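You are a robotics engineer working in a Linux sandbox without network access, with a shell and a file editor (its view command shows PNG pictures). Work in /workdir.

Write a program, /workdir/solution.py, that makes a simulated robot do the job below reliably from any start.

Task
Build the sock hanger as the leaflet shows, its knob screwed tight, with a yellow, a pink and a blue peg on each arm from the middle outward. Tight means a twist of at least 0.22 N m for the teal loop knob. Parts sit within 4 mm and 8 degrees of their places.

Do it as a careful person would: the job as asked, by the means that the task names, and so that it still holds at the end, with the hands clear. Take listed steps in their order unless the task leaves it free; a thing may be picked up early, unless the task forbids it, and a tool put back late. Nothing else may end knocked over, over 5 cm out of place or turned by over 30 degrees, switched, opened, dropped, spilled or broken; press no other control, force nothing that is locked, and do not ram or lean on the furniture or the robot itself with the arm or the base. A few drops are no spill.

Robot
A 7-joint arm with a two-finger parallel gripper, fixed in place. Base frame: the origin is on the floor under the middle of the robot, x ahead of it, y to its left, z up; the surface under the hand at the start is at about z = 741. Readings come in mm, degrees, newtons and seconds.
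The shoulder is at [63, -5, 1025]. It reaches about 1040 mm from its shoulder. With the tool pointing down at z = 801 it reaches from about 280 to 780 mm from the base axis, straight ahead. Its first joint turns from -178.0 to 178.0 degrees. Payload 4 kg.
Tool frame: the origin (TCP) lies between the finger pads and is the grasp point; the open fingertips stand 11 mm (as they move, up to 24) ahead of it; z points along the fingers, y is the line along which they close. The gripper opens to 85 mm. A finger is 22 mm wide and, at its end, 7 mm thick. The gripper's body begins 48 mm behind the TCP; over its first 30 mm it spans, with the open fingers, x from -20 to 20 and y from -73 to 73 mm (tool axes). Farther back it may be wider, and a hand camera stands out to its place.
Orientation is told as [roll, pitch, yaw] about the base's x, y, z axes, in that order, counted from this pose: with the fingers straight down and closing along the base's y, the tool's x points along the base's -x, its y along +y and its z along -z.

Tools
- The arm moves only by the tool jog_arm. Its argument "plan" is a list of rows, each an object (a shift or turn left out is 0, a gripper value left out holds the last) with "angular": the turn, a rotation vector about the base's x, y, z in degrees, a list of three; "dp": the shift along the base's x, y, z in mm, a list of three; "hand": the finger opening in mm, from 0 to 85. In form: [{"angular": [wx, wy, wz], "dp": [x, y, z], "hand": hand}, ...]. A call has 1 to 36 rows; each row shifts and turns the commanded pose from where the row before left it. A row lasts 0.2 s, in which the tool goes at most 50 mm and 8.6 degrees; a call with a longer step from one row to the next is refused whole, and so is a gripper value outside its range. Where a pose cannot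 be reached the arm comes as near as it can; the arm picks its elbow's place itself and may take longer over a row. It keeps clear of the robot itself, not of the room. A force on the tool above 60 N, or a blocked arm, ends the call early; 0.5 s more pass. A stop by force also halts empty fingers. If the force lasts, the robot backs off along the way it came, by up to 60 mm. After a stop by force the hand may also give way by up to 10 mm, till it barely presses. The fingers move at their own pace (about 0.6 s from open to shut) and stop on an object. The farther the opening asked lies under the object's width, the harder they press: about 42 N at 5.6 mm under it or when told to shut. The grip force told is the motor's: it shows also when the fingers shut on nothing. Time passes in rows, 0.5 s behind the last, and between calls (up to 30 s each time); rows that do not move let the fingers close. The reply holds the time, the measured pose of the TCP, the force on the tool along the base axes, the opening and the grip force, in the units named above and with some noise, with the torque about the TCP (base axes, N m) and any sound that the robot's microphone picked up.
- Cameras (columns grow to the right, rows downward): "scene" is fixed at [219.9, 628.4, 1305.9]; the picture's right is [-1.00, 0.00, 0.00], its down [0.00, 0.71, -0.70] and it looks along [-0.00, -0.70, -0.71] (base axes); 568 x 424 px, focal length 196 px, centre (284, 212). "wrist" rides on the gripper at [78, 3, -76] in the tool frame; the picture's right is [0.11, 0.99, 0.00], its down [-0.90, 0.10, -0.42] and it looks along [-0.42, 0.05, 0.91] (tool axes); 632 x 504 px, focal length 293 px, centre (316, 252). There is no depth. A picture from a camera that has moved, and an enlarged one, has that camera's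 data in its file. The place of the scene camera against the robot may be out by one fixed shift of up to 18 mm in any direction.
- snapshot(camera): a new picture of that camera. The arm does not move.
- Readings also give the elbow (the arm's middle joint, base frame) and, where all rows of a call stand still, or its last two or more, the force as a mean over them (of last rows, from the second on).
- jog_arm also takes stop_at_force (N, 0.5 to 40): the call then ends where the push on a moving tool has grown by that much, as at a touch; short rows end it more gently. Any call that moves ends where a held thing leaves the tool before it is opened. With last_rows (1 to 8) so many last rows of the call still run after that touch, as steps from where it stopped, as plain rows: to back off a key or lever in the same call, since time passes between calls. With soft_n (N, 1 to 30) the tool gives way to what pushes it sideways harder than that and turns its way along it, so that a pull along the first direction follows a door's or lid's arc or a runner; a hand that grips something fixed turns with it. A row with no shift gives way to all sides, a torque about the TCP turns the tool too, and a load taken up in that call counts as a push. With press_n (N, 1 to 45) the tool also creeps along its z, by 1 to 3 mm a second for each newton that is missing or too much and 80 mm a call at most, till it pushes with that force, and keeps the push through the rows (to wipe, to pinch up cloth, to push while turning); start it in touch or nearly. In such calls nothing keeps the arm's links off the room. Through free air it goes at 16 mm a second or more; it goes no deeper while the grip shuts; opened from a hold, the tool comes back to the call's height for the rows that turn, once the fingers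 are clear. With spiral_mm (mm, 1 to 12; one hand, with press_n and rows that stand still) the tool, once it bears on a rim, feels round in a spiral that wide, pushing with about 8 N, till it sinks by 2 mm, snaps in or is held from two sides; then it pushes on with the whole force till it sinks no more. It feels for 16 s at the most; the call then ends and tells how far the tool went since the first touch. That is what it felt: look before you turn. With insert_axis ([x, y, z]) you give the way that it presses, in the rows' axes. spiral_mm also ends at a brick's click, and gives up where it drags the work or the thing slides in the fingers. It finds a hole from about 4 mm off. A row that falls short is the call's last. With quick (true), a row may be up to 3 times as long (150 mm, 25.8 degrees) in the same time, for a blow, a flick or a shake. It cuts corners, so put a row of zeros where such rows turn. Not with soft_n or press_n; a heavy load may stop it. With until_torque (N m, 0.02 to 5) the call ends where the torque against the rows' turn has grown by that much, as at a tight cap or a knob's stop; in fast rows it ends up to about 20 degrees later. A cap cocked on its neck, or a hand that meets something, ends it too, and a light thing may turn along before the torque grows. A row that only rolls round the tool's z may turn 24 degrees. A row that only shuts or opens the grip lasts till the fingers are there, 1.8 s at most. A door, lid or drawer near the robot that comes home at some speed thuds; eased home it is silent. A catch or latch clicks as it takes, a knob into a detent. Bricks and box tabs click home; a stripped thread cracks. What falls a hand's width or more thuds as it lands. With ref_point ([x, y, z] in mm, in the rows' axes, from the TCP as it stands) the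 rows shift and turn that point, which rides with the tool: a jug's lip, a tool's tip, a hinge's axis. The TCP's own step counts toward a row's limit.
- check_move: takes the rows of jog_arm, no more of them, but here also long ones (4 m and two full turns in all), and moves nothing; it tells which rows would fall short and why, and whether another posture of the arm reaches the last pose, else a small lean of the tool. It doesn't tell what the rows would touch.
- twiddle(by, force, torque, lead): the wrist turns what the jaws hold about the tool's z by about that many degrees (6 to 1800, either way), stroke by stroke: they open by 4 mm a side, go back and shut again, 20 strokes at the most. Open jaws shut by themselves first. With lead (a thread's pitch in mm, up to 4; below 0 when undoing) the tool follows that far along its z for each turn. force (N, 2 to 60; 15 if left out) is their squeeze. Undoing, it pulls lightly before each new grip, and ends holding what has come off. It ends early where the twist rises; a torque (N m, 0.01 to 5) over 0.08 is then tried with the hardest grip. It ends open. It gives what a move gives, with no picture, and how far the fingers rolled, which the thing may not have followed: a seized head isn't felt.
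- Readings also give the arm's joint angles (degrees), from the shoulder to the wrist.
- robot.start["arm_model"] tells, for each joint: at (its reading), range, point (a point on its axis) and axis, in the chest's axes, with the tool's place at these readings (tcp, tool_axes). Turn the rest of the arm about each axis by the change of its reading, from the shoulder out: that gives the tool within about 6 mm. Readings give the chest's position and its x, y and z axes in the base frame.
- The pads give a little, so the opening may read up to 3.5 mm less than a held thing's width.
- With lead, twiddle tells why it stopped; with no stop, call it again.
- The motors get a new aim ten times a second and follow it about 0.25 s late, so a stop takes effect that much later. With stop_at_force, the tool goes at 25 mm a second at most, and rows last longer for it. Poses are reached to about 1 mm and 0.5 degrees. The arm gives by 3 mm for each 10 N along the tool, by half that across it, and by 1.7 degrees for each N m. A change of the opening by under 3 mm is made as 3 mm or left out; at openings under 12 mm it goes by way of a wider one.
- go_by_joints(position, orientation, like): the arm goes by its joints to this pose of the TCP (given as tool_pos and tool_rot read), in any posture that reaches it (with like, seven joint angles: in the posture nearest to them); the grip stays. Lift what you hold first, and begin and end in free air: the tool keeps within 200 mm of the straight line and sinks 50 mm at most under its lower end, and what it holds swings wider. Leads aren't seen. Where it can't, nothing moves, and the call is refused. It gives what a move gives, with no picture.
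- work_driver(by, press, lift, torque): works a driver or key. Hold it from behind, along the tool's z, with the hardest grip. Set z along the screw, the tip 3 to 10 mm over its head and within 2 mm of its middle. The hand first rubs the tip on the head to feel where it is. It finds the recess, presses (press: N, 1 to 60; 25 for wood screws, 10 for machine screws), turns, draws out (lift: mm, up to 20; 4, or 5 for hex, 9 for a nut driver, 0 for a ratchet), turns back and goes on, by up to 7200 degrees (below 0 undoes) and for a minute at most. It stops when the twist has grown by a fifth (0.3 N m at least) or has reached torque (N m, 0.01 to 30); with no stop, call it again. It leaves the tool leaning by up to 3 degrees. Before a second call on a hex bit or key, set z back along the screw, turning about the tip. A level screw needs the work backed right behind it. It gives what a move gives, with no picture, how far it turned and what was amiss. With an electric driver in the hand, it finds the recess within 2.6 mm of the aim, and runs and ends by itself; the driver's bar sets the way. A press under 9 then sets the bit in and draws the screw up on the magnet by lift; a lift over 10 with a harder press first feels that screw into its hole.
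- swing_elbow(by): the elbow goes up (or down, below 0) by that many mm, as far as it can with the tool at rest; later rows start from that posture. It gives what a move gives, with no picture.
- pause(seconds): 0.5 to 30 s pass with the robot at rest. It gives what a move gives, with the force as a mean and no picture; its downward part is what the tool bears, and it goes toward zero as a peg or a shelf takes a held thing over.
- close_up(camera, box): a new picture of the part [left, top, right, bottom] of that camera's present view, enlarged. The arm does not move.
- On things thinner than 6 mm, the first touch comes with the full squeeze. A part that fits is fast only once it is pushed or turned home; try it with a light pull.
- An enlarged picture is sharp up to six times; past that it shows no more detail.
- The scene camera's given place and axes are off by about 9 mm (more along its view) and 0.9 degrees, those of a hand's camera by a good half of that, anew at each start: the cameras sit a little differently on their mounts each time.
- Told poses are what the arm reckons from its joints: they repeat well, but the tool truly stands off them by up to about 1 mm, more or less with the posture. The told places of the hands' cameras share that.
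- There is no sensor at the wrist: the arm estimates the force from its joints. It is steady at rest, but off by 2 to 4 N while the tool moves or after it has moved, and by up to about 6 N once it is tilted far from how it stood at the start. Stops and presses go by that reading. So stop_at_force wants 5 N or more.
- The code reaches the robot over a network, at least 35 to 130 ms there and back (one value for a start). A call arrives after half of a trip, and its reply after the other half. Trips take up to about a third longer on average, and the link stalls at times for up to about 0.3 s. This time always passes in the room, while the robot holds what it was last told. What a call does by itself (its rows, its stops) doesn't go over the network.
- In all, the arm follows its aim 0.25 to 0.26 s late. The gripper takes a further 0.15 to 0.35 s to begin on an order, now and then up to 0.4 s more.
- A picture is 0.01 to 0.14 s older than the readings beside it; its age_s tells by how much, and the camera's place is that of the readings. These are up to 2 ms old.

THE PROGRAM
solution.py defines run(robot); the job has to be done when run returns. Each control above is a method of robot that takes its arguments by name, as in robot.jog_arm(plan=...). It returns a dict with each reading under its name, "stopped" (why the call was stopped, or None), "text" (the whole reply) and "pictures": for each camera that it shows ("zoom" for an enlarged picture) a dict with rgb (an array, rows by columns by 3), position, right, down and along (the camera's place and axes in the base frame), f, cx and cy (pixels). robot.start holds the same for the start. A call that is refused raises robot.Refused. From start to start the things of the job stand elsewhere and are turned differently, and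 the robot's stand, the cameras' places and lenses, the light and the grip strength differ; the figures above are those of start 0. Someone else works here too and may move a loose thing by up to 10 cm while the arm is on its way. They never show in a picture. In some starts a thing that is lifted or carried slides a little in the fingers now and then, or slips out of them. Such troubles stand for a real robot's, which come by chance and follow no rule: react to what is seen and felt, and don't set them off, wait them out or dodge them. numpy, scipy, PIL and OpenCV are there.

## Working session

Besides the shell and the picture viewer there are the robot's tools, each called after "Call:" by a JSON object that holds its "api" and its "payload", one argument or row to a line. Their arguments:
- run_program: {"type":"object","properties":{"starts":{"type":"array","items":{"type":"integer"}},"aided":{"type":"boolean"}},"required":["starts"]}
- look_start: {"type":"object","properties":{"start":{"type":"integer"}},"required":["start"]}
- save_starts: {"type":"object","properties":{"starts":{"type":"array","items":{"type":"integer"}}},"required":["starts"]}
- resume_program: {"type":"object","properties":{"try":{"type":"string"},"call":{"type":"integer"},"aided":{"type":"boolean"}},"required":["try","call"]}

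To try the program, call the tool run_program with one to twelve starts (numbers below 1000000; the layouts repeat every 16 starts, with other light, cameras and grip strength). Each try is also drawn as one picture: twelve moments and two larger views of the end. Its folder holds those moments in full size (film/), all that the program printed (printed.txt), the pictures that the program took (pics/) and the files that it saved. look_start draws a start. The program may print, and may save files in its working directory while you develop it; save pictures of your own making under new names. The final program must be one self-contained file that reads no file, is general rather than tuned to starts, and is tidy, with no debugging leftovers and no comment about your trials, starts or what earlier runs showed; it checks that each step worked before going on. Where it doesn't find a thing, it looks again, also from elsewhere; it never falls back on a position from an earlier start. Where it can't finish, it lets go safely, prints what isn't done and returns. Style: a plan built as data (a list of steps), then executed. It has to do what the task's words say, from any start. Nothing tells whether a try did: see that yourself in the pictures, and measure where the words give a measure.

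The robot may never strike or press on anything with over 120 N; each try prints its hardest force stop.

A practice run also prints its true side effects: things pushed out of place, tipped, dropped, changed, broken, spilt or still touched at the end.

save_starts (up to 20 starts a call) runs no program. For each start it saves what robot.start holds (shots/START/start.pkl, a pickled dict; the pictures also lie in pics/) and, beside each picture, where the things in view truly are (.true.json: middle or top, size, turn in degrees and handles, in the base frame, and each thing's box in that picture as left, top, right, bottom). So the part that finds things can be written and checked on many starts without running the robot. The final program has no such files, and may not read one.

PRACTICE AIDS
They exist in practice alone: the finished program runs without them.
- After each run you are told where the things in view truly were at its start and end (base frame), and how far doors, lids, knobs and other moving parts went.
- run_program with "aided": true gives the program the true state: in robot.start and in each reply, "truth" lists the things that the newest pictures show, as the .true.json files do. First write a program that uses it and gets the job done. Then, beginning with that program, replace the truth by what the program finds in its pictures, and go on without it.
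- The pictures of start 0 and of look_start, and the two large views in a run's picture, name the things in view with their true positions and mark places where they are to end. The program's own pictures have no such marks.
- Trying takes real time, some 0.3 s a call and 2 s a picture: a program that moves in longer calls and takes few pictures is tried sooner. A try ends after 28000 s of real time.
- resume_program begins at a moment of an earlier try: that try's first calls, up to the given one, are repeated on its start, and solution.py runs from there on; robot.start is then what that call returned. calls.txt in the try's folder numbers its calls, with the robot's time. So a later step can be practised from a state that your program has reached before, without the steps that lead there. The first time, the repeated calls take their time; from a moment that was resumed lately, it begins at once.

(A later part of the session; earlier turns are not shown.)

```bash
cd /workdir && cat src/40_arm.py src/50_pilot.py
```

```text
# ---------------------------------------------------------------- the arm

EMPTY = 4.0
GIVE = 0.3
EASINGS = np.array([shift(20 * out) @ turn(8 * side, 8 * lean)
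                    for out, side, lean in sorted(itertools.product(range(-4, 5), repeat=3), key=np.linalg.norm)])


def tool_frame(reading):
    return pose(Rotation.from_euler("xyz", reading["tool_rot"], degrees=True).as_matrix(), reading["tool_pos"]) @ DOWN


def lean_and_spin(frame):
    """Splits a tool orientation into a spin about the vertical and a lean away from it."""
    lean = swing(-UP, frame[:3, 2])
    return turn_between(np.eye(4), lean), bearing((inverse(lean) @ frame @ DOWN)[:3, 0])


class Reach:
    """An elbow-up model of the arm, for judging poses before the robot is asked."""

    def __init__(self, start):
        model = start["arm_model"]
        base, shoulder, _, elbow, _, wrist, _ = np.array(model["point"])
        self.shoulder = np.array([base[0], base[1], shoulder[2]]) + start["chest position"]
        self.upper = np.linalg.norm(elbow - shoulder)
        self.fore = np.linalg.norm(wrist - elbow)
        self.hand = np.linalg.norm(model["tcp"] - wrist)
        self.missed = []

    def wrist(self, frames):
        return frames[..., :3, 3] - self.hand * frames[..., :3, 2] - self.shoulder

    def outward(self, point):
        return unit((point - self.shoulder) * (1, 1, 0))

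    def joints(self, frames):
        """The seven joint angles for a frame or for each of a stack of frames."""
        wrist = self.wrist(frames)
        x, y, z = np.split(wrist, 3, axis=-1)
        bend = np.arccos(np.clip((x * x + y * y + z * z - self.upper ** 2 - self.fore ** 2) / (2 * self.upper * self.fore), -1, 1))
        pitch = np.arctan2(np.hypot(x, y), z) + np.arctan2(self.upper * np.sin(bend), self.fore + self.upper * np.cos(bend))
        out = unit(wrist * (1, 1, 0))
        forearm = np.stack([out * np.cos(pitch) - UP * np.sin(pitch), np.cross(UP, out), out * np.sin(pitch) + UP * np.cos(pitch)], -2)
        rest = (forearm @ frames[..., :3, :3])[..., None, :, :]
        return np.degrees(np.concatenate([
            np.arctan2(y, x), pitch - bend, 0 * bend, bend, -np.arctan2(rest[..., 1, 2], rest[..., 0, 2]),
            np.arccos(np.clip(rest[..., 2, 2], -1, 1)), np.arctan2(rest[..., 2, 1], rest[..., 2, 0])], -1))

    def strain(self, frames):
        """Zero for a comfortable pose, infinite beyond the joints' ends; it grows toward them and toward missed goals."""
        bend, twist, flex, roll = np.moveaxis(self.joints(frames), -1, 0)[3:]
        shares = np.array([(36 - bend) / 20, (bend - 122) / 18, (abs(twist) - 70) / 50,
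                           (35 - flex) / 20, (flex - 102) / 11, (abs(roll) - 140) / 32])
        apart = (np.linalg.norm((self.wrist(frames) - self.wrist(goal))[..., :2], axis=-1) for goal in self.missed)
        return np.where(shares > 1, np.inf, np.maximum(shares, 0) ** 2).sum(0) + sum(3 * np.exp(-far / 80) for far in apart)

    def forearm(self, frame):
        heading, pitch, _, bend = self.joints(frame)[:4]
        return Thing("forearm", FOREARM, shift(*self.shoulder + self.wrist(frame)) @ turn(z=heading) @ turn(y=pitch + bend))

    def eased(self, frame):
        """The frame, shifted and leant as little as brings it within the joints' range."""
        base = shift(*frame[:3, 3]) @ turn(z=bearing(self.wrist(frame)))
        frames = base @ EASINGS @ inverse(base) @ frame
        return frames[np.argmax(self.strain(frames) < np.inf)]

    def drawn_in(self, frame):
        """The frame, moved level toward the shoulder as far as the arm's length demands."""
        wrist = self.wrist(frame)
        excess = np.hypot(*wrist[:2]) - np.sqrt((0.99 * (self.upper + self.fore)) ** 2 - wrist[2] ** 2)
        return shift(*(-max(excess, 0) * unit(wrist * (1, 1, 0)))) @ frame

    def winding(self, frame, joints):
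        """The tool's spin, counted with the full turn that these joint angles stand for."""
        rough = bearing(self.wrist(frame)) + 0.7 * joints[4] + joints[6] - 180
        return rough + wrap(lean_and_spin(frame)[1] - rough)

    def line(self, start, goal, spin=None, step=40.0):
        """Frames, one a row, from start to goal; spin is the turn about the vertical on the way."""
        (lean, first), (last_lean, last) = lean_and_spin(start), lean_and_spin(goal)
        spin = wrap(last - first) if spin is None else spin
        rows = int(max(gap(start, goal)[0] / step, (abs(spin) + np.linalg.norm(last_lean - lean)) / 8)) + 1
        return [shift(*(start[:3, 3] + share * (goal - start)[:3, 3])) @ turn(*(lean + share * (last_lean - lean)))
                @ turn(z=first + share * spin) @ DOWN for share in np.arange(1, rows + 1) / rows]


class Arm:
    """The robot's controls in terms of frames, and its wrist camera."""

    def __init__(self, robot):
        self.robot = robot
        self.reading = robot.start
        self.held = None
        self.strength = 0.0
        self.reach = Reach(robot.start)
        self.lens = View(robot.snapshot(camera="wrist")["pictures"]["wrist"])
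        self.mount = inverse(self.frame) @ self.lens.told
        self.fix = np.eye(4)
        self.balance = np.ones(3)

    @property
    def frame(self):
        return tool_frame(self.reading)

    @property
    def opening(self):
        return self.reading["opening"]

    @property
    def force(self):
        return np.array(self.reading.get("mean force", self.reading["ft_force"]))

    @property
    def twist(self):
        return self.reading["wrist_torque"][2]

    @property
    def wound_up(self):
        """Whether the elbow has drifted far to one side."""
        return abs(self.reading["joint angles"][2]) > 40

    def load(self, frame):
        """What the fingers hold, as a list, with the tool at that frame."""
        return [self.held.at(frame @ self.held.frame)] if self.held else []

    def do(self, control, **arguments):
        try:
            self.reading = getattr(self.robot, control)(**arguments)
        except self.robot.Refused as refusal:
            raise Trouble(f"{control} was refused: {refusal}") from None
        if self.held and self.opening < EMPTY:
            lost, self.held = self.held, None
            raise Trouble(f"the {lost.kind} slipped out of the fingers")
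        return self.reading

    def rows(self, frames):
        rows, here = [], self.frame
        for frame in frames:
            distance, degrees = gap(here, frame)
            parts = int(max(distance / 49, degrees / 8.5)) + 1
            rows += parts * [{"dp": ((frame - here)[:3, 3] / parts).tolist(),
                              "angular": (turn_between(here, frame) / parts).tolist()}]
            here = frame
        return rows

    def follow(self, frames, **options):
        """Goes through the frames and settles; gives the reason if the robot stopped short."""
        rows = self.rows(frames) + [{}, {}]
        for first in range(0, len(rows), 36):
            if self.do("jog_arm", plan=rows[first:first + 36], **options)["stopped"]:
                break
        return self.reading["stopped"]

    def slide(self, goal, step=40.0, **options):
        return self.follow(self.reach.line(self.frame, goal, step=step), **options)

    def creep(self, goal, force=7.0):
        """Moves slowly to the goal; tells whether it got there without meeting anything."""
        way, free = unit((goal - self.frame)[:3, 3]), self.force
        for _ in range(2):
            if not self.slide(goal, 5, stop_at_force=force):
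                return True
            note("  creep stop", gap(self.frame, goal), free, self.force, self.reading["ft_force"])  #D
            if (free - self.force) @ way > 0.7 * force:
                break
        return False

    def stir(self, radius):
        """Feels round in a level spiral, keeping the push that the hand has, and ends in its middle."""
        turns = np.linspace(0, 3, 31)[1:]
        self.follow([shift(*carry(turn(z=360 * done), (radius * min(1, done / 2), 0, 0))) @ self.frame for done in turns]
                    + [self.frame])

    def press(self, floor, free):
        """Pushes down, at most to the floor, then takes the push off; tells whether it met a firm stop."""
        push = 0.0
        for _ in range(40):
            height = self.frame[2, 3]
            self.follow([shift(z=-1.2) @ self.frame])
            push, sunk = (self.force - free)[2], height - self.frame[2, 3]
            if push > 16 or (push > 8 and sunk < 0.6) or self.frame[2, 3] < floor:
                break
        note("  pressed", _, self.frame[2, 3] - floor, push)  #D
        self.follow([shift(z=GIVE * push) @ self.frame])
        return push > 4

    def wring(self, width):
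        """Grips, turns clockwise till that gets hard or pries the fingers apart, and opens; gives the twist that they bore.

        The torque reading drifts as the arm moves, so the twist is its change on letting go.
        """
        free = self.twist
        self.grip(0)
        self.strength = self.reading["grasp_force"]
        for _ in range(8):
            if self.twist - free > 0.38 or self.opening > width + 3:
                break
            self.follow([self.frame @ turn(z=3)])
        loaded = self.twist
        note("  wring", _, free, loaded, self.opening, self.strength)  #D
        self.grip(self.opening + 10)
        return loaded - self.twist

    def spin_to(self, goal):
        """The turn about the vertical that leads to the goal within the wrist's range."""
        return self.reach.winding(goal, self.reach.joints(goal)) - self.reach.winding(self.frame, self.reading["joint angles"])

    def by_joints(self, goal):
        """Goes to the goal, if the robot finds a way, and ends with the elbow up."""
        orientation = Rotation.from_matrix((goal @ DOWN)[:3, :3]).as_euler("xyz", degrees=True)
        with contextlib.suppress(self.robot.Refused):
            self.reading = self.robot.go_by_joints(position=goal[:3, 3].tolist(), orientation=orientation.tolist(),
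                                                   like=self.reach.joints(goal).tolist())
        note("  by joints", self.reading["joint angles"], self.reach.joints(goal), REC.log[-1][2].get("refused"))  #D

    def grip(self, opening):
        self.do("jog_arm", plan=[{"hand": float(np.clip(opening, 0, 85))}, {}, {}])

    def vantage(self, frame):
        """The camera of the whole picture with the tool at that frame."""
        view = copy.copy(self.lens)
        view.frame = frame @ self.mount @ self.fix
        view.blockers = [Thing("fingers", finger_shape(round(self.opening)), frame)] + self.load(frame)
        return view

    def look(self, points=None, margin=8.0):
        """A picture, enlarged to the given points with a margin in mm round them."""
        whole = self.vantage(self.frame)
        middle, size = whole.size / 2, whole.size
        if points is not None:
            pixels = np.clip(whole.project(points), 0, whole.size)
            border = margin * whole.focus / max(carry(inverse(whole.frame), points)[:, 2].min(), 80)
            size = whole.size * np.clip(((np.ptp(pixels, axis=0) + 2 * border) / whole.size).max(), 1 / 6, 1)
            middle = np.clip((pixels.min(0) + pixels.max(0)) / 2, size / 2, whole.size - size / 2)
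        corners = np.r_[middle - size / 2, middle + size / 2].round().astype(int).tolist()
        view = View(self.robot.close_up(camera="wrist", box=corners)["pictures"]["zoom"], self.fix, self.balance)
        view.tool = view.told @ inverse(self.mount)
        view.blockers = self.vantage(view.tool).blockers
        return view
# ---------------------------------------------------------------- getting about

CRUISE, HEADROOM = 255.0, 80.0


class Pilot:
    """Takes the hand, and what it holds, through the scene without touching anything."""

    def __init__(self, arm, scene):
        self.arm, self.scene, self.reach = arm, scene, arm.reach

    def moving(self, frame):
        return [hand_at(frame, self.arm.opening)] + self.arm.load(frame)

    def room(self, frame):
        return min(self.scene.clearance(thing) for thing in (*self.moving(frame), self.reach.forearm(frame)))

    def path(self, *corners, spin=None):
        legs = (self.reach.line(start, end, spin) for start, end in zip(corners, corners[1:]))
        return [corners[0]] + [self.reach.drawn_in(frame) for frame in itertools.chain(*legs)]

    def risk(self, frames):
        """Zero for a way that is easy on the joints and keeps well clear, infinite for one that may touch."""
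        ends = [(frame[:3, 3], self.room(frame)) for frame in (frames[0], frames[-1])]
        squeeze = 0
        for frame in itertools.chain(*(self.reach.line(a, b, step=14) for a, b in zip(frames, frames[1:]))):
            room = self.room(frame)
            needed, wished = (min(most, *(there - 2 + slope * np.linalg.norm(frame[:3, 3] - end) for end, there in ends))
                              for most, slope in ((4, 0.01), (22, 0.2)))
            if room < needed:
                return np.inf
            squeeze = max(squeeze, wished - room)
        return squeeze / 8 + 2 * any(self.reach.strain(frame) == np.inf for frame in frames[3:])

    def safest(self, paths):
        path = cheapest([(rank / 14, frames) for rank, frames in enumerate(paths)], self.risk)
        if not path:
            self.reach.missed.append(paths[0][0])
            raise Trouble("there is no clear way for the hand")
        return path

    def climb(self, start):
        """The way from a frame up to where all that moves is higher than the hanger."""
        rise = self.scene.table + CRUISE - min(thing.bottom for thing in self.moving(start))
        if rise < 5:
            return [start]
        heading = bearing(-start[:3, 2])
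        steps = [np.zeros(3), -50 * start[:3, 2]]
        steps += [carry(turn(z=heading + side), (length, 0, 5)) for length in (45, 90, 145, 18)
                  for side in sorted(range(-135, 181, 45), key=abs)]
        return self.safest([self.path(start, shift(*step) @ start, self.reach.eased(shift(*step[:2], max(rise, step[2])) @ start))
                            for step in steps])

    def near(self, goal):
        distance, degrees = gap(self.arm.frame, goal)
        return distance < 15 and degrees < 4

    def go(self, frames, strict=True):
        if len(frames) > 1:
            stopped = self.arm.follow(frames[1:])
            if stopped or (strict and not self.near(frames[-1])):
                self.reach.missed.append(frames[-1])
                if self.arm.wound_up:
                    self.arm.do("swing_elbow", by=200)
                raise Trouble(f"the arm does not get where it is sent ({stopped or 'it falls short'})")

    def rise(self):
        self.go(self.climb(self.arm.frame))

    def hover(self, goal):
        """Goes to a safe height over the goal; by the joints, high up, if the straight way winds the arm up."""
        self.rise()
        start, end = self.arm.frame, self.climb(goal)[-1]
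        spin, paths = self.arm.spin_to(end), []
        for extra in (0, 40, 80, 130, 180):
            up, over = (self.reach.drawn_in(shift(z=extra) @ frame) for frame in (start, end))
            paths.append(self.path(start, up)[:-1] + self.path(up, over, spin=spin) + self.path(over, end)[1:])
        self.go(self.safest(paths), strict=False)
        if self.arm.wound_up or not self.near(end):
            self.go(self.path(self.arm.frame, shift(z=HEADROOM) @ self.arm.frame), strict=False)
            self.arm.by_joints(self.reach.drawn_in(shift(z=HEADROOM) @ end))
            self.go(self.path(self.arm.frame, end))

    def travel(self, goal):
        descent = self.climb(goal)[::-1]
        distance, degrees = gap(self.arm.frame, descent[0])
        if distance > 5 or degrees > 2:
            self.hover(goal)
        self.go(descent)

    def viewpoints(self, middle, distance, spins):
        """Tool frames whose camera has the point in the clear part of its picture."""
        sights = [unit(np.array([-0.17, aside, 1])) for aside in ((0, -0.5, 0.5) if self.arm.held else (0,))]
        for lean, side, spin, sight in itertools.product(range(-30, 61, 15), range(-40, 41, 20), spins, sights):
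            frame = turn(z=bearing(self.reach.outward(middle))) @ turn(side, -lean) @ turn(z=spin) @ DOWN
            yield shift(*middle - carry(frame, distance * sight + self.arm.mount[:3, 3])) @ frame, carry(frame, sight)

    def look_at(self, points, distance, earlier=(), spins=range(60, 301, 30), but=()):
        """Takes a picture of the points, from another side than the earlier views."""
        middle, options = points.mean(0), []
        for frame, sight in self.viewpoints(middle, distance, spins):
            cost = 2 * self.reach.strain(frame) + (angle(sight, -UP) / 35) ** 2
            if cost < np.inf:
                cost += gap(self.arm.frame, frame)[0] / 500 + abs(self.arm.spin_to(frame)) / 250
                cost += sum(4 * np.exp(-(angle(sight, middle - view.eye) / 24) ** 2) for view in earlier)
                options.append((cost, frame))

        def hidden(frame):
            if self.room(frame) < 20:
                return np.inf
            return 6 * np.mean(~self.arm.vantage(frame).shows(points, self.scene.things(*but)))

        frame = cheapest(options, hidden)
        if frame is None:
            raise Trouble("the camera cannot get a view")
        self.travel(frame)
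        return self.arm.look(points)


def cheapest(options, *surcharges):
    """The option, of (cost, option) pairs, that costs about least with its slow-to-reckon surcharges."""
    to_beat, choice = np.inf, None
    for cost, option in sorted(options, key=lambda pair: pair[0]):
        for surcharge in surcharges:
            if cost < to_beat:
                cost += surcharge(option)
        if cost < to_beat:
            to_beat, choice = cost - 0.12, option
    return choice
```

```bash
cd /workdir && cat src/65_planner.py; cat dev/t58.py; cat dev/sum.sh
```

```text
# ---------------------------------------------------------------- choosing grips

BACK = 55.0


@dataclass(eq=False)
class Goal:
    """The frame in which a part is to be let go, and the one in which it will come to rest."""
    frame: np.ndarray
    settled: np.ndarray = None
    cost: float = 0.0


@dataclass(eq=False)
class Move:
    part: Thing
    grip: Grip
    goal: Goal = None
    cost: float = 0.0


class Planner:
    """Chooses grips that are in reach and clear of the surroundings at both ends of a move."""

    def __init__(self, reach, scene):
        self.reach, self.scene = reach, scene

    def lift_of(self, part):
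        return self.scene.scale * SHANK_LENGTH + 8 if hangs(part) else 44

    def free_way(self, tool, opening, *but):
        return (all(self.scene.clearance(hand_at(tool @ shift(z=-back), opening), *but) > 0.7 for back in (0, 25, BACK))
                and self.scene.clearance(self.reach.forearm(tool)) > 5)

    def play(self, part, grip):
        """The widest gap beside each finger with which the hand gets to that grip, or 0."""
        scene, tool = self.scene, part.frame @ grip.frame
        lifts = [shift(z=share * self.lift_of(part)) for share in (0, 0.5, 1)]
        if (any(scene.clearance(hand_at(lift @ tool, grip.width), part) < 0.7 for lift in lifts)
                or any(scene.clearance(part.at(lift @ part.frame), part, *scene.fixtures.values()) < -1.5 for lift in lifts[1:])
                or part.clearance(hand_at(tool, grip.width + 14)) < 1):
            return 0
        return next((play for play in (10, 7, 5, 3.5, 2.5) if self.free_way(tool, grip.width + 3 * play, part)), 0)

    def drop(self, move):
        """How far over its goal the part must be let go for the fingers to stay clear."""
        def free(drop):
            return self.free_way(shift(z=drop) @ move.goal.frame @ move.grip.frame, move.grip.width + 12, move.part)

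        return next(filter(free, (1, 2.5, 5, 8, 11))) if free(11) else np.inf

    def effort(self, tools):
        """The strain on the arm at each of a stack of frames; infinite where the wrist would meet the table."""
        strain = np.maximum(self.reach.strain(tools), self.reach.strain(shift(z=60) @ tools))
        body = np.vstack([solid.points for solid in hand_shape(0).extras])
        lowest = tools[:, 2, 3] + (tools[:, 2, :3] @ body.T).min(1)
        return np.where((tools[:, 2, 2] < 0.1) & (lowest > self.scene.table), strain, np.inf)

    def takings(self, part, grips):
        """Costs and grips with which the hand reaches the part from above."""
        tools = part.frame @ np.array([grip.frame for grip in grips])
        return [(grip.cost + effort, grip) for grip, tool, effort in zip(grips, tools, self.effort(tools))
                if tool[2, 2] < -0.4 and effort < np.inf]

    def can_take(self, part):
        kind = self.scene.kinds[part.kind]
        return any(self.play(part, grip) for _, grip in self.takings(part, kind.grips + kind.holds))

    def puttings(self, part, grip, goals, cost=0.0):
        """Costs and moves that bring the part, so gripped, to goals within reach."""
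        costs = cost + self.effort(np.reshape([goal.frame for goal in goals], (-1, 4, 4)) @ grip.frame)
        moves = (Move(part, grip, goal, goal.cost + cost) for goal, cost in zip(goals, costs) if cost < np.inf)
        return [(move.cost, move) for move in moves]

    def choose(self, parts, goals, holds=(), onward=lambda goal: 0):
        """The easiest move of one of the parts to one of the goals, counting what comes after it, or None."""
        @functools.cache
        def squeeze(part, grip):
            play = self.play(part, grip)
            return (10 - play) / 6 if play else np.inf

        options = [option for part in parts for cost, grip in self.takings(part, [*self.scene.kinds[part.kind].grips, *holds])
                   for option in self.puttings(part, grip, goals, cost)]
        return cheapest(options, lambda move: squeeze(move.part, move.grip), lambda move: onward(move.goal),
                        lambda move: self.drop(move) / 10)

    def redirect(self, move, goals):
        """The move with the same grip to the easiest of the goals, or None."""
        return cheapest(self.puttings(move.part, move.grip, goals), lambda other: self.drop(other) / 10)

    def flat_spots(self):
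        """Points on the tray's floor, and the handiest ones on the table between the fixtures."""
        scene, spots = self.scene, []
        taken = np.vstack([carry(thing.frame, thing.shape.wire)[::3, :2] for thing in scene.things()])
        grid = np.array(list(itertools.product(*map(np.arange, taken.min(0), taken.max(0), (20, 20)))))
        room = np.minimum(cdist(grid, taken).min(1), 30 + scene.inland(grid))
        stretch = np.abs(np.linalg.norm(grid - self.reach.shoulder[:2], axis=1) - 550)
        for number in np.argsort(stretch / 4 - room):
            if room[number] > 55 and all(np.linalg.norm(grid[number] - spot[:2]) > 70 for spot in spots):
                spots.append(np.r_[grid[number], scene.table])
        bays = ((WALL_NEAR + WALL_FAR) / 2, (WALL_FAR + MAT_LENGTH / 2) / 2)
        return spots[:5] + list(carry(scene.fixtures["tray"].frame, [(x, y, 0) for x in bays for y in (-60, 0, 60)]))

    def resting_places(self, part):
        """Goals on the tray and on the table where the part has room to lie."""
        def laid(lie, bridging):
            shape = Shape("teal", part.shape.solids[:1]) if bridging else part.shape
            return shift(*-carry(lie, shape.middle)[:2], 0.5 - carry(lie, shape.points)[:, 2].min()) @ lie

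        def fits(frame):
            return tray.clearance(part.at(frame)) > 0.3 and scene.clearance(part.at(shift(z=8) @ frame), part, tray) > 8

        scene, kind, tray, goals = self.scene, self.scene.kinds[part.kind], self.scene.fixtures["tray"], []
        flats = [shift(*spot) @ turn(z=bearing(tray.frame[:3, 0]) + yaw) for spot in self.flat_spots() for yaw in range(0, 360, 30)]
        bridges = [tray.frame @ shift(*scene.scale * np.array([(WALL_NEAR + WALL_FAR) / 2, y, WALL_HEIGHT]))
                   @ turn(z=way + skew) @ shift(-7) for y in (-60, -20, 20, 60) for way in (0, 180) for skew in (0, -20, 20)]
        for lie in kind.lies:
            spin = min((turn(z=spin) for spin in kind.spins), key=lambda spin: round(angle((lie.released @ spin)[2, :3], part.frame[2, :3]) / 9))
            released, settled = (laid(way @ spin, lie.bridging) for way in (lie.released, lie.settled))
            goals += [Goal(base @ released, base @ settled, lie.cost) for base in (bridges if lie.bridging else flats)
                      if fits(base @ released) and (not lie.bridging or fits(base @ settled))]
        return goals

    def stops(self, part):
        """All goals at which the part can be left: its resting places, and for a peg the rack's vacant hooks."""
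        scene, rack = self.scene, self.scene.fixtures["rack"]
        return self.resting_places(part) + [Goal(hook @ turn(z=spin), hook) for hook in scene.hooks(rack) for spin in (0, 180)
                                            if part.kind in PEGS and scene.clearance(part.at(hook), part, rack) > 3]

    def without(self, *parts):
        """A planner for the scene as it will be once these loose parts are gone."""
        scene = copy.copy(self.scene)
        scene.loose, scene.hanger = [part for part in scene.loose if part not in parts], dict(scene.hanger)
        return Planner(self.reach, scene)

    def stopover(self, part, goals, later=None):
        """The first move of the shortest chain that brings the part to one of the goals, or None.

        The moves after the first are made in the scene of the planner later.
        """
        @functools.cache
        def onward(stop, stops_left):
            if stops_left:
                better = [other for other in stops if other.cost < max(stop.cost, 4)]
                move = later.choose([part.at(stop.settled)], better, holds, lambda other: onward(other, stops_left - 1))
            else:
                move = later.choose([part.at(stop.settled)], goals)
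            return np.inf if move is None else 0 if stops_left else move.cost / 2

        later, holds = (later or self).without(part), self.scene.kinds[part.kind].holds
        stops = self.stops(part)
        moves = (self.choose([part], stops, holds, functools.partial(onward, stops_left=count)) for count in range(3))
        return next(filter(None, moves), None)

    def carrying(self, handle, site):
        """The grip on that part of the hanger by which it can be carried to the site, or None."""
        def room(share):
            frame = shift(*share * (site - here)[:3, 3]) @ here @ turn(z=share * turn_between(here, site)[2])
            return min(other.clearance(thing) for thing in scene.hanger_at(frame) for other in others)

        scene, here = self.scene, self.scene.stand.frame
        others = scene.things(*scene.hanger.values(), *scene.on_foot())
        if min(map(room, np.linspace(0.2, 1, 5))) < min(8, room(0) - 0.5):
            return None
        options = [(cost + self.reach.strain(site @ inverse(here) @ handle.frame @ grip.frame), grip)
                   for cost, grip in self.takings(handle, scene.kinds[handle.kind].grips) if grip.frame[2, 2] < -0.9]
        return cheapest(options, lambda grip: 0 if self.free_way(handle.frame @ grip.frame, 85, handle) else np.inf)

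    def sidestep(self, handle, parts, goals):
        """A site near by for the hanger, with which one of the parts can be brought to its goal, or None."""
        scene, here = self.scene, self.scene.stand.frame
        for offset, yaw in itertools.product([np.zeros(3), *circle(45, 0, 8), *circle(90, 0, 12)], (0, -20, 20, -40, 40)):
            site = shift(*offset) @ here @ turn(z=yaw)
            if scene.inland(site[:3, 3]) > 45 and self.carrying(handle, site):
                way, later = site @ inverse(here), self.without(*scene.on_foot())
                later.scene.hanger = dict(zip(scene.hanger, scene.hanger_at(site)))
                aims = [Goal(way @ goal.frame) for goal in goals]
                freed = filter(later.can_take, (part.at(way @ part.frame) if part in scene.on_foot() else part for part in parts))
                if any(later.choose([part], aims) or later.stopover(part, aims) for part in freed):
                    return site
        return None
import pickle,glob,sys,os,numpy as np
np.set_printoptions(linewidth=200,suppress=True,precision=1)
for d in sorted(sum((glob.glob('/workdir/runs/%s_start*'%r) for r in sys.argv[1:]),[])):
    L=pickle.load(open(d+'/log.pkl','rb')); tw=[i for i,l in enumerate(L) if l[0]=='twiddle']
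    if not tw: continue
    last=None; out=[]
    for i in range(tw[0]-75,len(L)):
        T=L[i][2].get('truth') or ()
        st=[t for t in T if 'stand' in t['name']]; arms=[t for t in T if 'hanger arm' in t['name']]
        if not st or len(arms)<4 or any(a['centre'][2]<st[0]['centre'][2]+40 or a['centre'][2]>st[0]['centre'][2]+62 for a in arms): continue
        e=tuple(int((a['yaw']-st[0]['yaw'])%90-45) for a in arms)
        if last is None or max(abs(np.subtract(e,last)))>=1 and (i in tw or i<tw[0] or max(abs(np.subtract(e,last)))>=2): out.append('%d%s%s'%(i-tw[0],'T'*(i in tw),str(e).replace(' ',''))); last=e
    print(os.path.basename(d),len(tw),*out,'END',e)
for d in $(ls -d runs/$1_start* | sort -V); do echo "== $d"; grep -hE "Trying|Stopped|built|CRASH|Error|not clear|Looking" $d/out.txt | sed -E 's/Trying again to [^,]*, as/!/; s/Not done.*//' | tr '\n' ' ' | cut -c1-${2:-520}; echo; done
```

```bash
cd /workdir && ls runs/026_start46 | head -30; tail -c 1500 runs/026_start46/printed.txt; echo; grep -n "sighting arm" runs/026_start46/out.txt | cut -c1-150 | head -40
```

```text
calls.txt
film
film.png
log.pkl
out.txt
pics
printed.txt
solution.py
state105.pkl
state132.pkl
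state173.pkl
state199.pkl
state227.pkl
state254.pkl
state283.pkl
state353.pkl
state400.pkl
state445.pkl
state47.pkl
state501.pkl
state570.pkl
state76.pkl

31:[76]   sighting arm 2 [ 0.7 -0.4 -0.3 -0.1  2.  -0. ] 1.00
47:[105]   sighting arm 3 [ 0.6 -0.1  0.6  0.   2.1 -0.4] 1.00
62:[132]   sighting arm 4 [ 1.4 -0.  -0.5 -0.2  2.  -0.5] 1.00
72:[158]   sighting arm 1 [-0.5 -0.1  0.8  0.6  0.7 -0.4] 0.00
102:[227]   sighting arm 1 [ 0.5 -0.3 -0.1 -0.6  2.3 -0.3] 0.87
143:[338]   sighting arm 1 [ 0.  -2.7  0.3  2.3  0.3  0.4] 0.41
145:[344]   sighting arm 1 [ 0.8 -0.4 -0.9 -0.3 -0.1 -4.2] 0.95
155:[385]   sighting arm 1 [-0.  -0.5  0.3 -0.5  0.1 -4.1] 1.00
157:[391]   sighting arm 1 [ 1.1 -0.2 -1.  -0.  -0.1 -4.1] 0.94
167:[427]   sighting arm 1 [ 0.2 -0.4 -0.3 -0.4  0.  -4.1] 1.00
169:[433]   sighting arm 1 [ 1.  -0.  -0.8  0.  -0.1 -4.1] 0.94
180:[486]   sighting arm 1 [ 0.2 -0.3 -0.2  0.   0.  -4. ] 1.00
182:[492]   sighting arm 1 [ 0.9 -0.3 -1.  -0.1 -0.1 -4. ] 0.94
194:[555]   sighting arm 1 [-0.  -0.3  0.3 -0.1  0.1 -3.9] 1.00
196:[561]   sighting arm 1 [ 0.9 -0.4 -0.7  0.1 -0.1 -3.9] 0.96
207:[605]   sighting arm 1 [ 0.3 -0.3 -0.3 -0.   0.1 -3.8] 1.00
209:[611]   sighting arm 1 [ 0.8  0.1 -0.8  0.  -0.1 -3.9] 0.96
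```

```bash
cd /workdir && for d in runs/024_start* runs/026_start*; do echo "$d"; grep "sighting arm" $d/out.txt | tail -8 | sed -E 's/.*sighting arm ([0-9]) /\1 /' | cut -c1-70 | paste - - - - ; done 2>&1 | head -80
```

```text
runs/024_start32
1 [-0.1 -0.  -0.3  0.3 -0.   0.7] 0.99	2 [-0.  -0.  -0.3 -0.4 -0.  -0.2] 1.00	3 [ 0.2  0.1 -0.5 -0.1 -0.2 -0.3] 1.00	4 [ 0.3  0.2 -0.4  0.3  0.1 -0.2] 1.00
1 [-0.3  0.1  0.1  0.3 -0.1  0.3] 0.90	2 [-0.  -0.1 -0.1 -0.5 -0.1  0.2] 0.92	3 [-0.6 -0.1  0.  -0.2 -0.2 -1.7] 0.98	4 [-0.2  0.2  0.2  0.6  0.1 -0.3] 0.94
runs/024_start33
1 [-0.  -0.   0.   0.7  0.1 -0.4] 1.00	2 [ 0.1 -0.2 -0.3 -0.5 -0.  -0.2] 1.00	3 [ 0.1  0.3 -0.  -0.4 -0.1 -0.2] 1.00	4 [-0.2  0.1  0.2  0.7  0.2 -0.3] 1.00
1 [-0.3 -0.2 -0.  -0.2 -0.2 -0.6] 0.96	2 [ 0.2 -0.4 -1.9 -1.6 -0.7 -0.4] 0.90	3 [-0.2  0.   0.1 -0.2 -0.2 -0.3] 0.96	4 [-0.   0.4 -1.1  2.8 -0.2  0.1] 0.99
runs/024_start34
1 [-0.   0.6 -0.2 -0.7 -0.3  0.7] 0.99	2 [-0.4  0.3 -0.1 -0.1 -0.1 -0.2] 0.99	3 [-0.6  0.3 -1.   0.6 -0.1  0.6] 0.98	4 [-0.4  0.4 -0.4  0.3  0.   1.1] 0.99
1 [-0.1 -0.1 -1.  -1.  -0.3  0.1] 0.77	2 [-0.3  0.2 -1.   0.4 -0.2 -1.3] 0.94	3 [-0.1  0.4 -1.4 -0.1 -0.3 -0. ] 0.89	4 [-0.  -0.1 -0.4  0.6  0.1  0.5] 0.91
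runs/024_start35
1 [-0.9 -0.   1.   0.6  0.3 -0.2] 0.98	2 [-0.5 -0.1  0.6 -1.1  0.2 -0.7] 1.00	3 [-0.3 -0.2  0.2 -0.3 -0.1  0.1] 0.97	4 [-0.9  0.   1.3  2.5  0.5 -0.3] 0.97
1 [-0.3 -0.   0.4  0.5  0.4  0.1] 0.91	2 [-0.6 -0.1  0.1 -1.   0.1 -0.5] 0.89	3 [-0.6 -0.1 -0.3  0.1 -0.3  0.1] 0.88	4 [-0.4  0.4  0.1  2.7  0.2 -0.1] 0.88
runs/024_start36
1 [ 0.1  0.2  0.5 -0.4  0.3  0.5] 1.00	2 [-0.5  0.5 -0.4  1.4  0.   0.1] 0.94	3 [-0.7  0.6 -0.   0.6 -0.1 -0.6] 0.95	4 [ 0.1  0.4  0.3 -1.1  0.1  0. ] 0.99
1 [-0.5  0.3  0.8  0.2  0.4 -1.1] 0.84	2 [-0.5 -0.1  0.  -0.6 -0.  -0.6] 0.91	3 [-0.7 -0.2 -0.3 -0.7 -0.6 -1.5] 0.95	4 [-0.4 -0.1  0.5  0.   0.2  0.6] 0.98
runs/024_start37
1 [-0.   0.4  0.9 -0.1  0.  -0.5] 0.94	2 [ 0.  -0.5  0.3 -0.6 -0.2  1.1] 0.99	3 [-0.1 -0.2  0.2 -0.5 -0.  -0.4] 0.92	4 [-0.4  0.5 -0.1  0.7  0.1 -0.6] 1.00
1 [-0.4 -0.4 -0.7 -0.1 -0.4 -0.3] 0.94	2 [-0.6  0.1  0.1  0.  -0.4  0.7] 0.94	3 [ 0.2  0.1 -0.5  0.5 -0.   1.1] 0.95	4 [-0.3 -0.2 -0.6  1.  -0.5  0.2] 0.91
runs/024_start38
1 [-0.3 -0.4  1.  -0.9  0.2 -0.6] 1.00	2 [-0.8 -0.4  0.9  0.9  0.  -0.4] 0.91	3 [-0.4 -0.2  0.8  0.2  0.1 -0.5] 0.99	4 [-0.5 -0.5  0.6  0.7  0.2 -1.5] 0.92
1 [-0.6 -0.1  1.5  0.2  0.3  0.2] 0.94	2 [-1.1 -0.1  1.2 -0.1  0.1  1. ] 0.91	3 [-0.4  0.6  0.7  0.3 -0.  -0.6] 0.90	4 [-0.6 -0.1  1.1  0.5 -0.  -1.2] 0.79
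runs/024_start39
1 [-0.1  0.1  0.1 -1.1  0.2  1.2] 1.00	2 [-0.2  0.2 -0.1  0.7  0.2 -0.1] 0.95	3 [-0.9 -0.1 -0.   0.5 -0.1  0.1] 1.00	4 [-0.3  0.2 -0.6 -0.4 -0.1 -0.1] 0.99
1 [ 0.  -0.2  0.4 -1.2  0.   1.2] 0.95	2 [-0.3  0.3 -0.1  0.6  0.3 -1.3] 0.93	3 [-0.6  0.2  0.3  0.3 -0.1  0.3] 0.97	4 [-0.1 -0.1 -0.5 -0.2 -0.2  0.9] 0.93
runs/024_start40
1 [ 0.4 -0.6 -0.9 -0.7 -0.3  0.6] 1.00	2 [ 0.2 -0.1 -0.6  0.2 -0.   0.2] 1.00	3 [ 0.2  0.8 -0.9  1.6 -0.2  0.8] 0.99	4 [ 0.1 -0.   0.1 -0.6  0.1 -0.2] 0.99
1 [-0.4  0.1 -0.3  0.4 -0.3  0. ] 0.89	2 [ 0.  -0.4 -2.8  0.3 -1.1  0.1] 0.92	3 [-0.1 -0.2  0.1 -0.6 -0.1  0.7] 0.93	4 [ 0.2  0.1 -1.9 -0.2 -0.6  0.1] 0.89
runs/024_start41
1 [-0.2 -0.1 -0.3  0.3 -0.1  0.2] 0.85	2 [ 0.  -0.1 -0.6  0.9 -0.2 -0.5] 0.96	3 [ 0.   0.1 -0.5 -0.1  0.1 -0. ] 0.99	4 [-0.2 -0.2 -0.4 -0.3  0.2 -0.2] 0.99
1 [-0.7  0.1 -0.8  0.4 -0.1  0.4] 0.92	2 [-0.1  0.3 -1.   0.4 -0.1 -2.1] 0.96	3 [-0.2  0.2 -1.   0.1 -0.1  0.4] 0.93	4 [-0.  -0.3 -0.6  0.6  0.3  0.3] 0.93
runs/024_start42
1 [ 0.2 -0.2  0.2  0.1 -0.   0.2] 0.94	2 [-0.2 -0.8 -0.  -0.1  0.   0.8] 1.00	3 [-1.1 -0.5 -0.2  0.5  0.3 -0.2] 1.00	4 [-0.3  0.2  0.2 -0.  -0.  -0.7] 0.99
1 [-0.6 -0.   0.2  0.1 -0.1  1.2] 0.95	2 [-0.6  0.   0.3  0.3  0.   1.9] 0.95	3 [-0.6 -0.2 -0.  -0.3  0.1 -0.3] 0.94	4 [-0.3 -0.   0.4 -0.  -0.  -1.2] 1.00
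runs/024_start43
1 [-0.   0.6 -0.3 -0.1  0.1 -0.5] 1.00	2 [ 0.1 -0.1  0.4  0.2  0.1  1.3] 0.99	3 [-0.8 -0.4 -0.4 -0.2 -0.1  0. ] 1.00	4 [-0.8  0.3  0.1 -0.3  0.  -0.4] 0.98
1 [-0.  -0.1  0.2 -0.  -0.1  0. ] 0.95	2 [-1.2  0.1 -0.   0.4 -0.2  1.7] 0.92	3 [-0.5  0.2  0.1 -0.1  0.  -0.5] 0.95	4 [-0.2 -0.1  0.2 -0.2  0.3 -0.3] 0.94
runs/026_start44
1 [-0.2 -0.2  0.2  0.1  0.1  0. ] 0.96	2 [ 0.1  0.1  0.1 -0.2  0.   0.1] 0.97	3 [ 0.2  0.1  0.2 -0.2 -0.   0. ] 0.99	4 [ 0.1 -0.1  0.3  0.3  0.1  0.1] 1.00
1 [-0.3 -0.1  0.4  0.1 -0.1  0.1] 0.91	2 [ 0.1 -0.3 -0.6 -0.2 -0.3  0.2] 0.92	3 [-0.2 -0.3  0.5 -0.3 -0.1 -0.1] 0.92	4 [0.  0.2 0.2 0.1 0.1 0.3] 0.93
runs/026_start45
1 [ 0.1  0.1 -0.1 -0.4  0.1 -0.2] 0.99	2 [-0.2 -0.  -0.4  0.2 -0.1 -0.1] 1.00	3 [-0.3  0.1 -0.4 -0.2 -0.2  0. ] 0.98	4 [ 0.1  0.2 -0.  -0.2  0.1 -0.2] 1.00
1 [-0.3  0.5 -0.3 -0.5  0.1 -1.4] 0.99	2 [-0.   0.5 -0.5  0.1 -0.1 -1.6] 0.92	3 [ 0.3 -0.  -0.1  1.  -0.2  0.5] 0.93	4 [-0.4 -0.2 -0.1 -0.5 -0.1  2.6] 0.93
runs/026_start46
1 [ 0.2 -0.4 -0.3 -0.4  0.  -4.1] 1.00	1 [ 1.  -0.  -0.8  0.  -0.1 -4.1] 0.94	1 [ 0.2 -0.3 -0.2  0.   0.  -4. ] 1.00	1 [ 0.9 -0.3 -1.  -0.1 -0.1 -4. ] 0.94
1 [-0.  -0.3  0.3 -0.1  0.1 -3.9] 1.00	1 [ 0.9 -0.4 -0.7  0.1 -0.1 -3.9] 0.96	1 [ 0.3 -0.3 -0.3 -0.   0.1 -3.8] 1.00	1 [ 0.8  0.1 -0.8  0.  -0.1 -3.9] 0.96
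runs/026_start47
1 [-0.1 -0.4  0.7 -0.7  0.5  2.1] 0.99	2 [-0.6 -0.2  0.4 -1.   0.3  0.1] 0.99	3 [-0.7  0.3 -0.2  0.9 -0.1 -1.9] 1.00	4 [-0.   0.6 -0.4  1.4  0.1 -0.4] 0.99
1 [-0.7  0.   0.3 -0.3 -0.   1.6] 0.87	2 [ 0.   0.  -1.  -0.8  0.  -0.3] 0.84	3 [-0.5 -0.2 -0.4  0.2 -0.2 -2. ] 0.86	4 [-0.3  0.   0.7  2.8  0.5 -0.1] 0.94
runs/026_start48
1 [ 0.8 -0.2 -0.6 -0.4  0.1 -0.2] 0.98	2 [ 0.3 -0.6 -0.6  0.   0.1  0.1] 0.97	3 [-0.4  0.4 -0.9  0.3 -0.2  1.1] 0.99	4 [ 0.2  0.7 -0.6  0.2 -0.1 -1. ] 0.97
1 [-0.1 -0.2 -0.6 -0.6  0.  -0.2] 0.87	2 [ 0.4 -0.3 -0.2  0.1  0.1  0.1] 0.88	3 [-0.5  0.1 -0.7  0.6 -0.1  0.9] 0.92	4 [-0.4  0.2 -0.1  0.3 -0.1 -1.3] 0.89
runs/026_start49
1 [-1.   0.6  0.2  0.3  0.  -1. ] 0.99	2 [-0.4  0.7  0.2 -0.8  0.3 -0.6] 0.97	3 [-0.3  0.  -0.1  0.8 -0.1  0.2] 0.99	4 [-0.7  0.4 -0.   0.3  0.1  0.2] 1.00
1 [-0.5  0.6  1.   0.2  0.6 -2.1] 0.89	2 [-0.8 -0.5  0.2 -2.1 -0.  -0.7] 0.88	3 [-1.   0.1 -0.4  0.7 -0.6 -0.3] 0.80	4 [-0.6  0.2  1.1  2.5  0.2  1. ] 0.88
runs/026_start50
1 [ 0.2  0.2 -0.  -0.4  0.2  0.5] 0.99	2 [-0.1  0.1 -0.4  0.4 -0.1  0.1] 0.99	3 [-0.5  0.3 -0.7  0.5 -0.4  0.4] 0.95	4 [-0.3 -0.  -0.1  0.1 -0.   0.4] 0.99
1 [ 0.1  0.2 -0.4 -0.3 -0.2 -1. ] 0.97	2 [-0.1 -0.1 -0.7  0.1 -0.2  0.3] 0.96	3 [-0.2 -0.1 -0.6  0.1 -0.2  1.1] 0.96	4 [-0.6  0.   0.3  0.5  0.1 -0.2] 0.94
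runs/026_start51
1 [-0.4  0.2  0.1 -0.3 -0.2 -0.8] 1.00	2 [ 0.4  0.5 -0.   0.5 -0.2 -0.3] 0.91	3 [ 0.4  0.   0.2  1.4 -0.   0.8] 0.98	4 [-0.4 -0.1 -0.3  0.4 -0.2 -0.2] 0.97
1 [-0.1 -0.2 -0.6 -1.4 -0.2  1.2] 0.93	2 [ 0.2  0.5 -0.1  1.4  0.2 -0.3] 0.92	3 [ 0.4  0.2 -0.5  2.1 -0.1  0.4] 0.92	4 [ 0.1 -0.4 -0.8 -0.6 -0.5 -0. ] 0.92
runs/026_start52
2 [ 1.  -0.1  0.2  0.3  2.1  0. ] 1.00	1 [ 1.3 -0.1 -0.2  0.1  2.1  0.2] 1.00	4 [ 0.9 -0.6  0.2  0.2  2.   0.8] 1.00	3 [ 0.6 -0.2  0.3  0.1  2.   0.2] 1.00
1 [ 0.1  0.3  0.5 -0.3  0.3 -0.2] 1.00	2 [-0.1 -0.7  0.2  0.7  0.1  1. ] 1.00	3 [-1.2  0.2  0.3  0.1 -0.   0.1] 0.97	4 [-0.5  1.   0.1 -0.2  0.  -1.8] 1.00
runs/026_start53
1 [ 0.4  0.  -0.5 -0.3 -0.1 -0.5] 1.00	2 [-0.1 -0.3 -0.4 -0.2 -0.2  0.3] 1.00	3 [-0.2  0.2 -0.2  0.8  0.2 -0.2] 0.99	4 [-0.   0.4  0.2  0.6  0.3  2.7] 0.99
1 [-0.5  0.   0.2 -0.6 -0.1 -0.7] 0.92	2 [ 0.1 -0.3 -0.9 -0.6  0.  -0.3] 0.89	3 [-0.1  0.  -0.3  0.  -0.1 -0.2] 0.94	4 [ 0.   0.3 -0.9  0.7 -0.1  2.7] 0.92
runs/026_start54
1 [-0.4 -0.2  0.1 -0.3  0.   0.2] 1.00	2 [-0.5  0.1  0.1 -0.8  0.3 -2.1] 0.99	3 [-0.2  0.1  0.2  0.5 -0.2  0.2] 1.00	4 [0.  0.1 0.2 0.3 0.1 2.1] 1.00
1 [-0.4 -0.1 -0.3  0.3 -0.1 -0. ] 0.97	2 [-0.3  0.5 -0.7  1.7 -0.3 -1.4] 0.96	3 [-0.   0.   0.   0.4  0.2  0.5] 0.89	4 [-0.   0.1  0.2 -0.8  0.2  2.1] 0.85
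runs/026_start55
1 [-0.8 -0.1  0.6  0.2  0.3 -1. ] 0.99	2 [-0.3  0.2  1.2 -1.3  0.2 -0.3] 1.00	3 [-0.5  0.2  0.3  0.3 -0.2  0. ] 0.98	4 [-0.5  0.4 -0.1  1.7  0.1 -0.1] 0.99
1 [-0.5  0.   0.4  0.1  0.1 -1.2] 0.96	2 [ 0.2 -0.1 -0.2 -1.4  0.1 -0.3] 0.88	3 [-0.3  0.2  0.2  0.3 -0.  -0.1] 0.98	4 [-0.6  0.5 -1.1  1.3 -0.5 -0.4] 0.92
```

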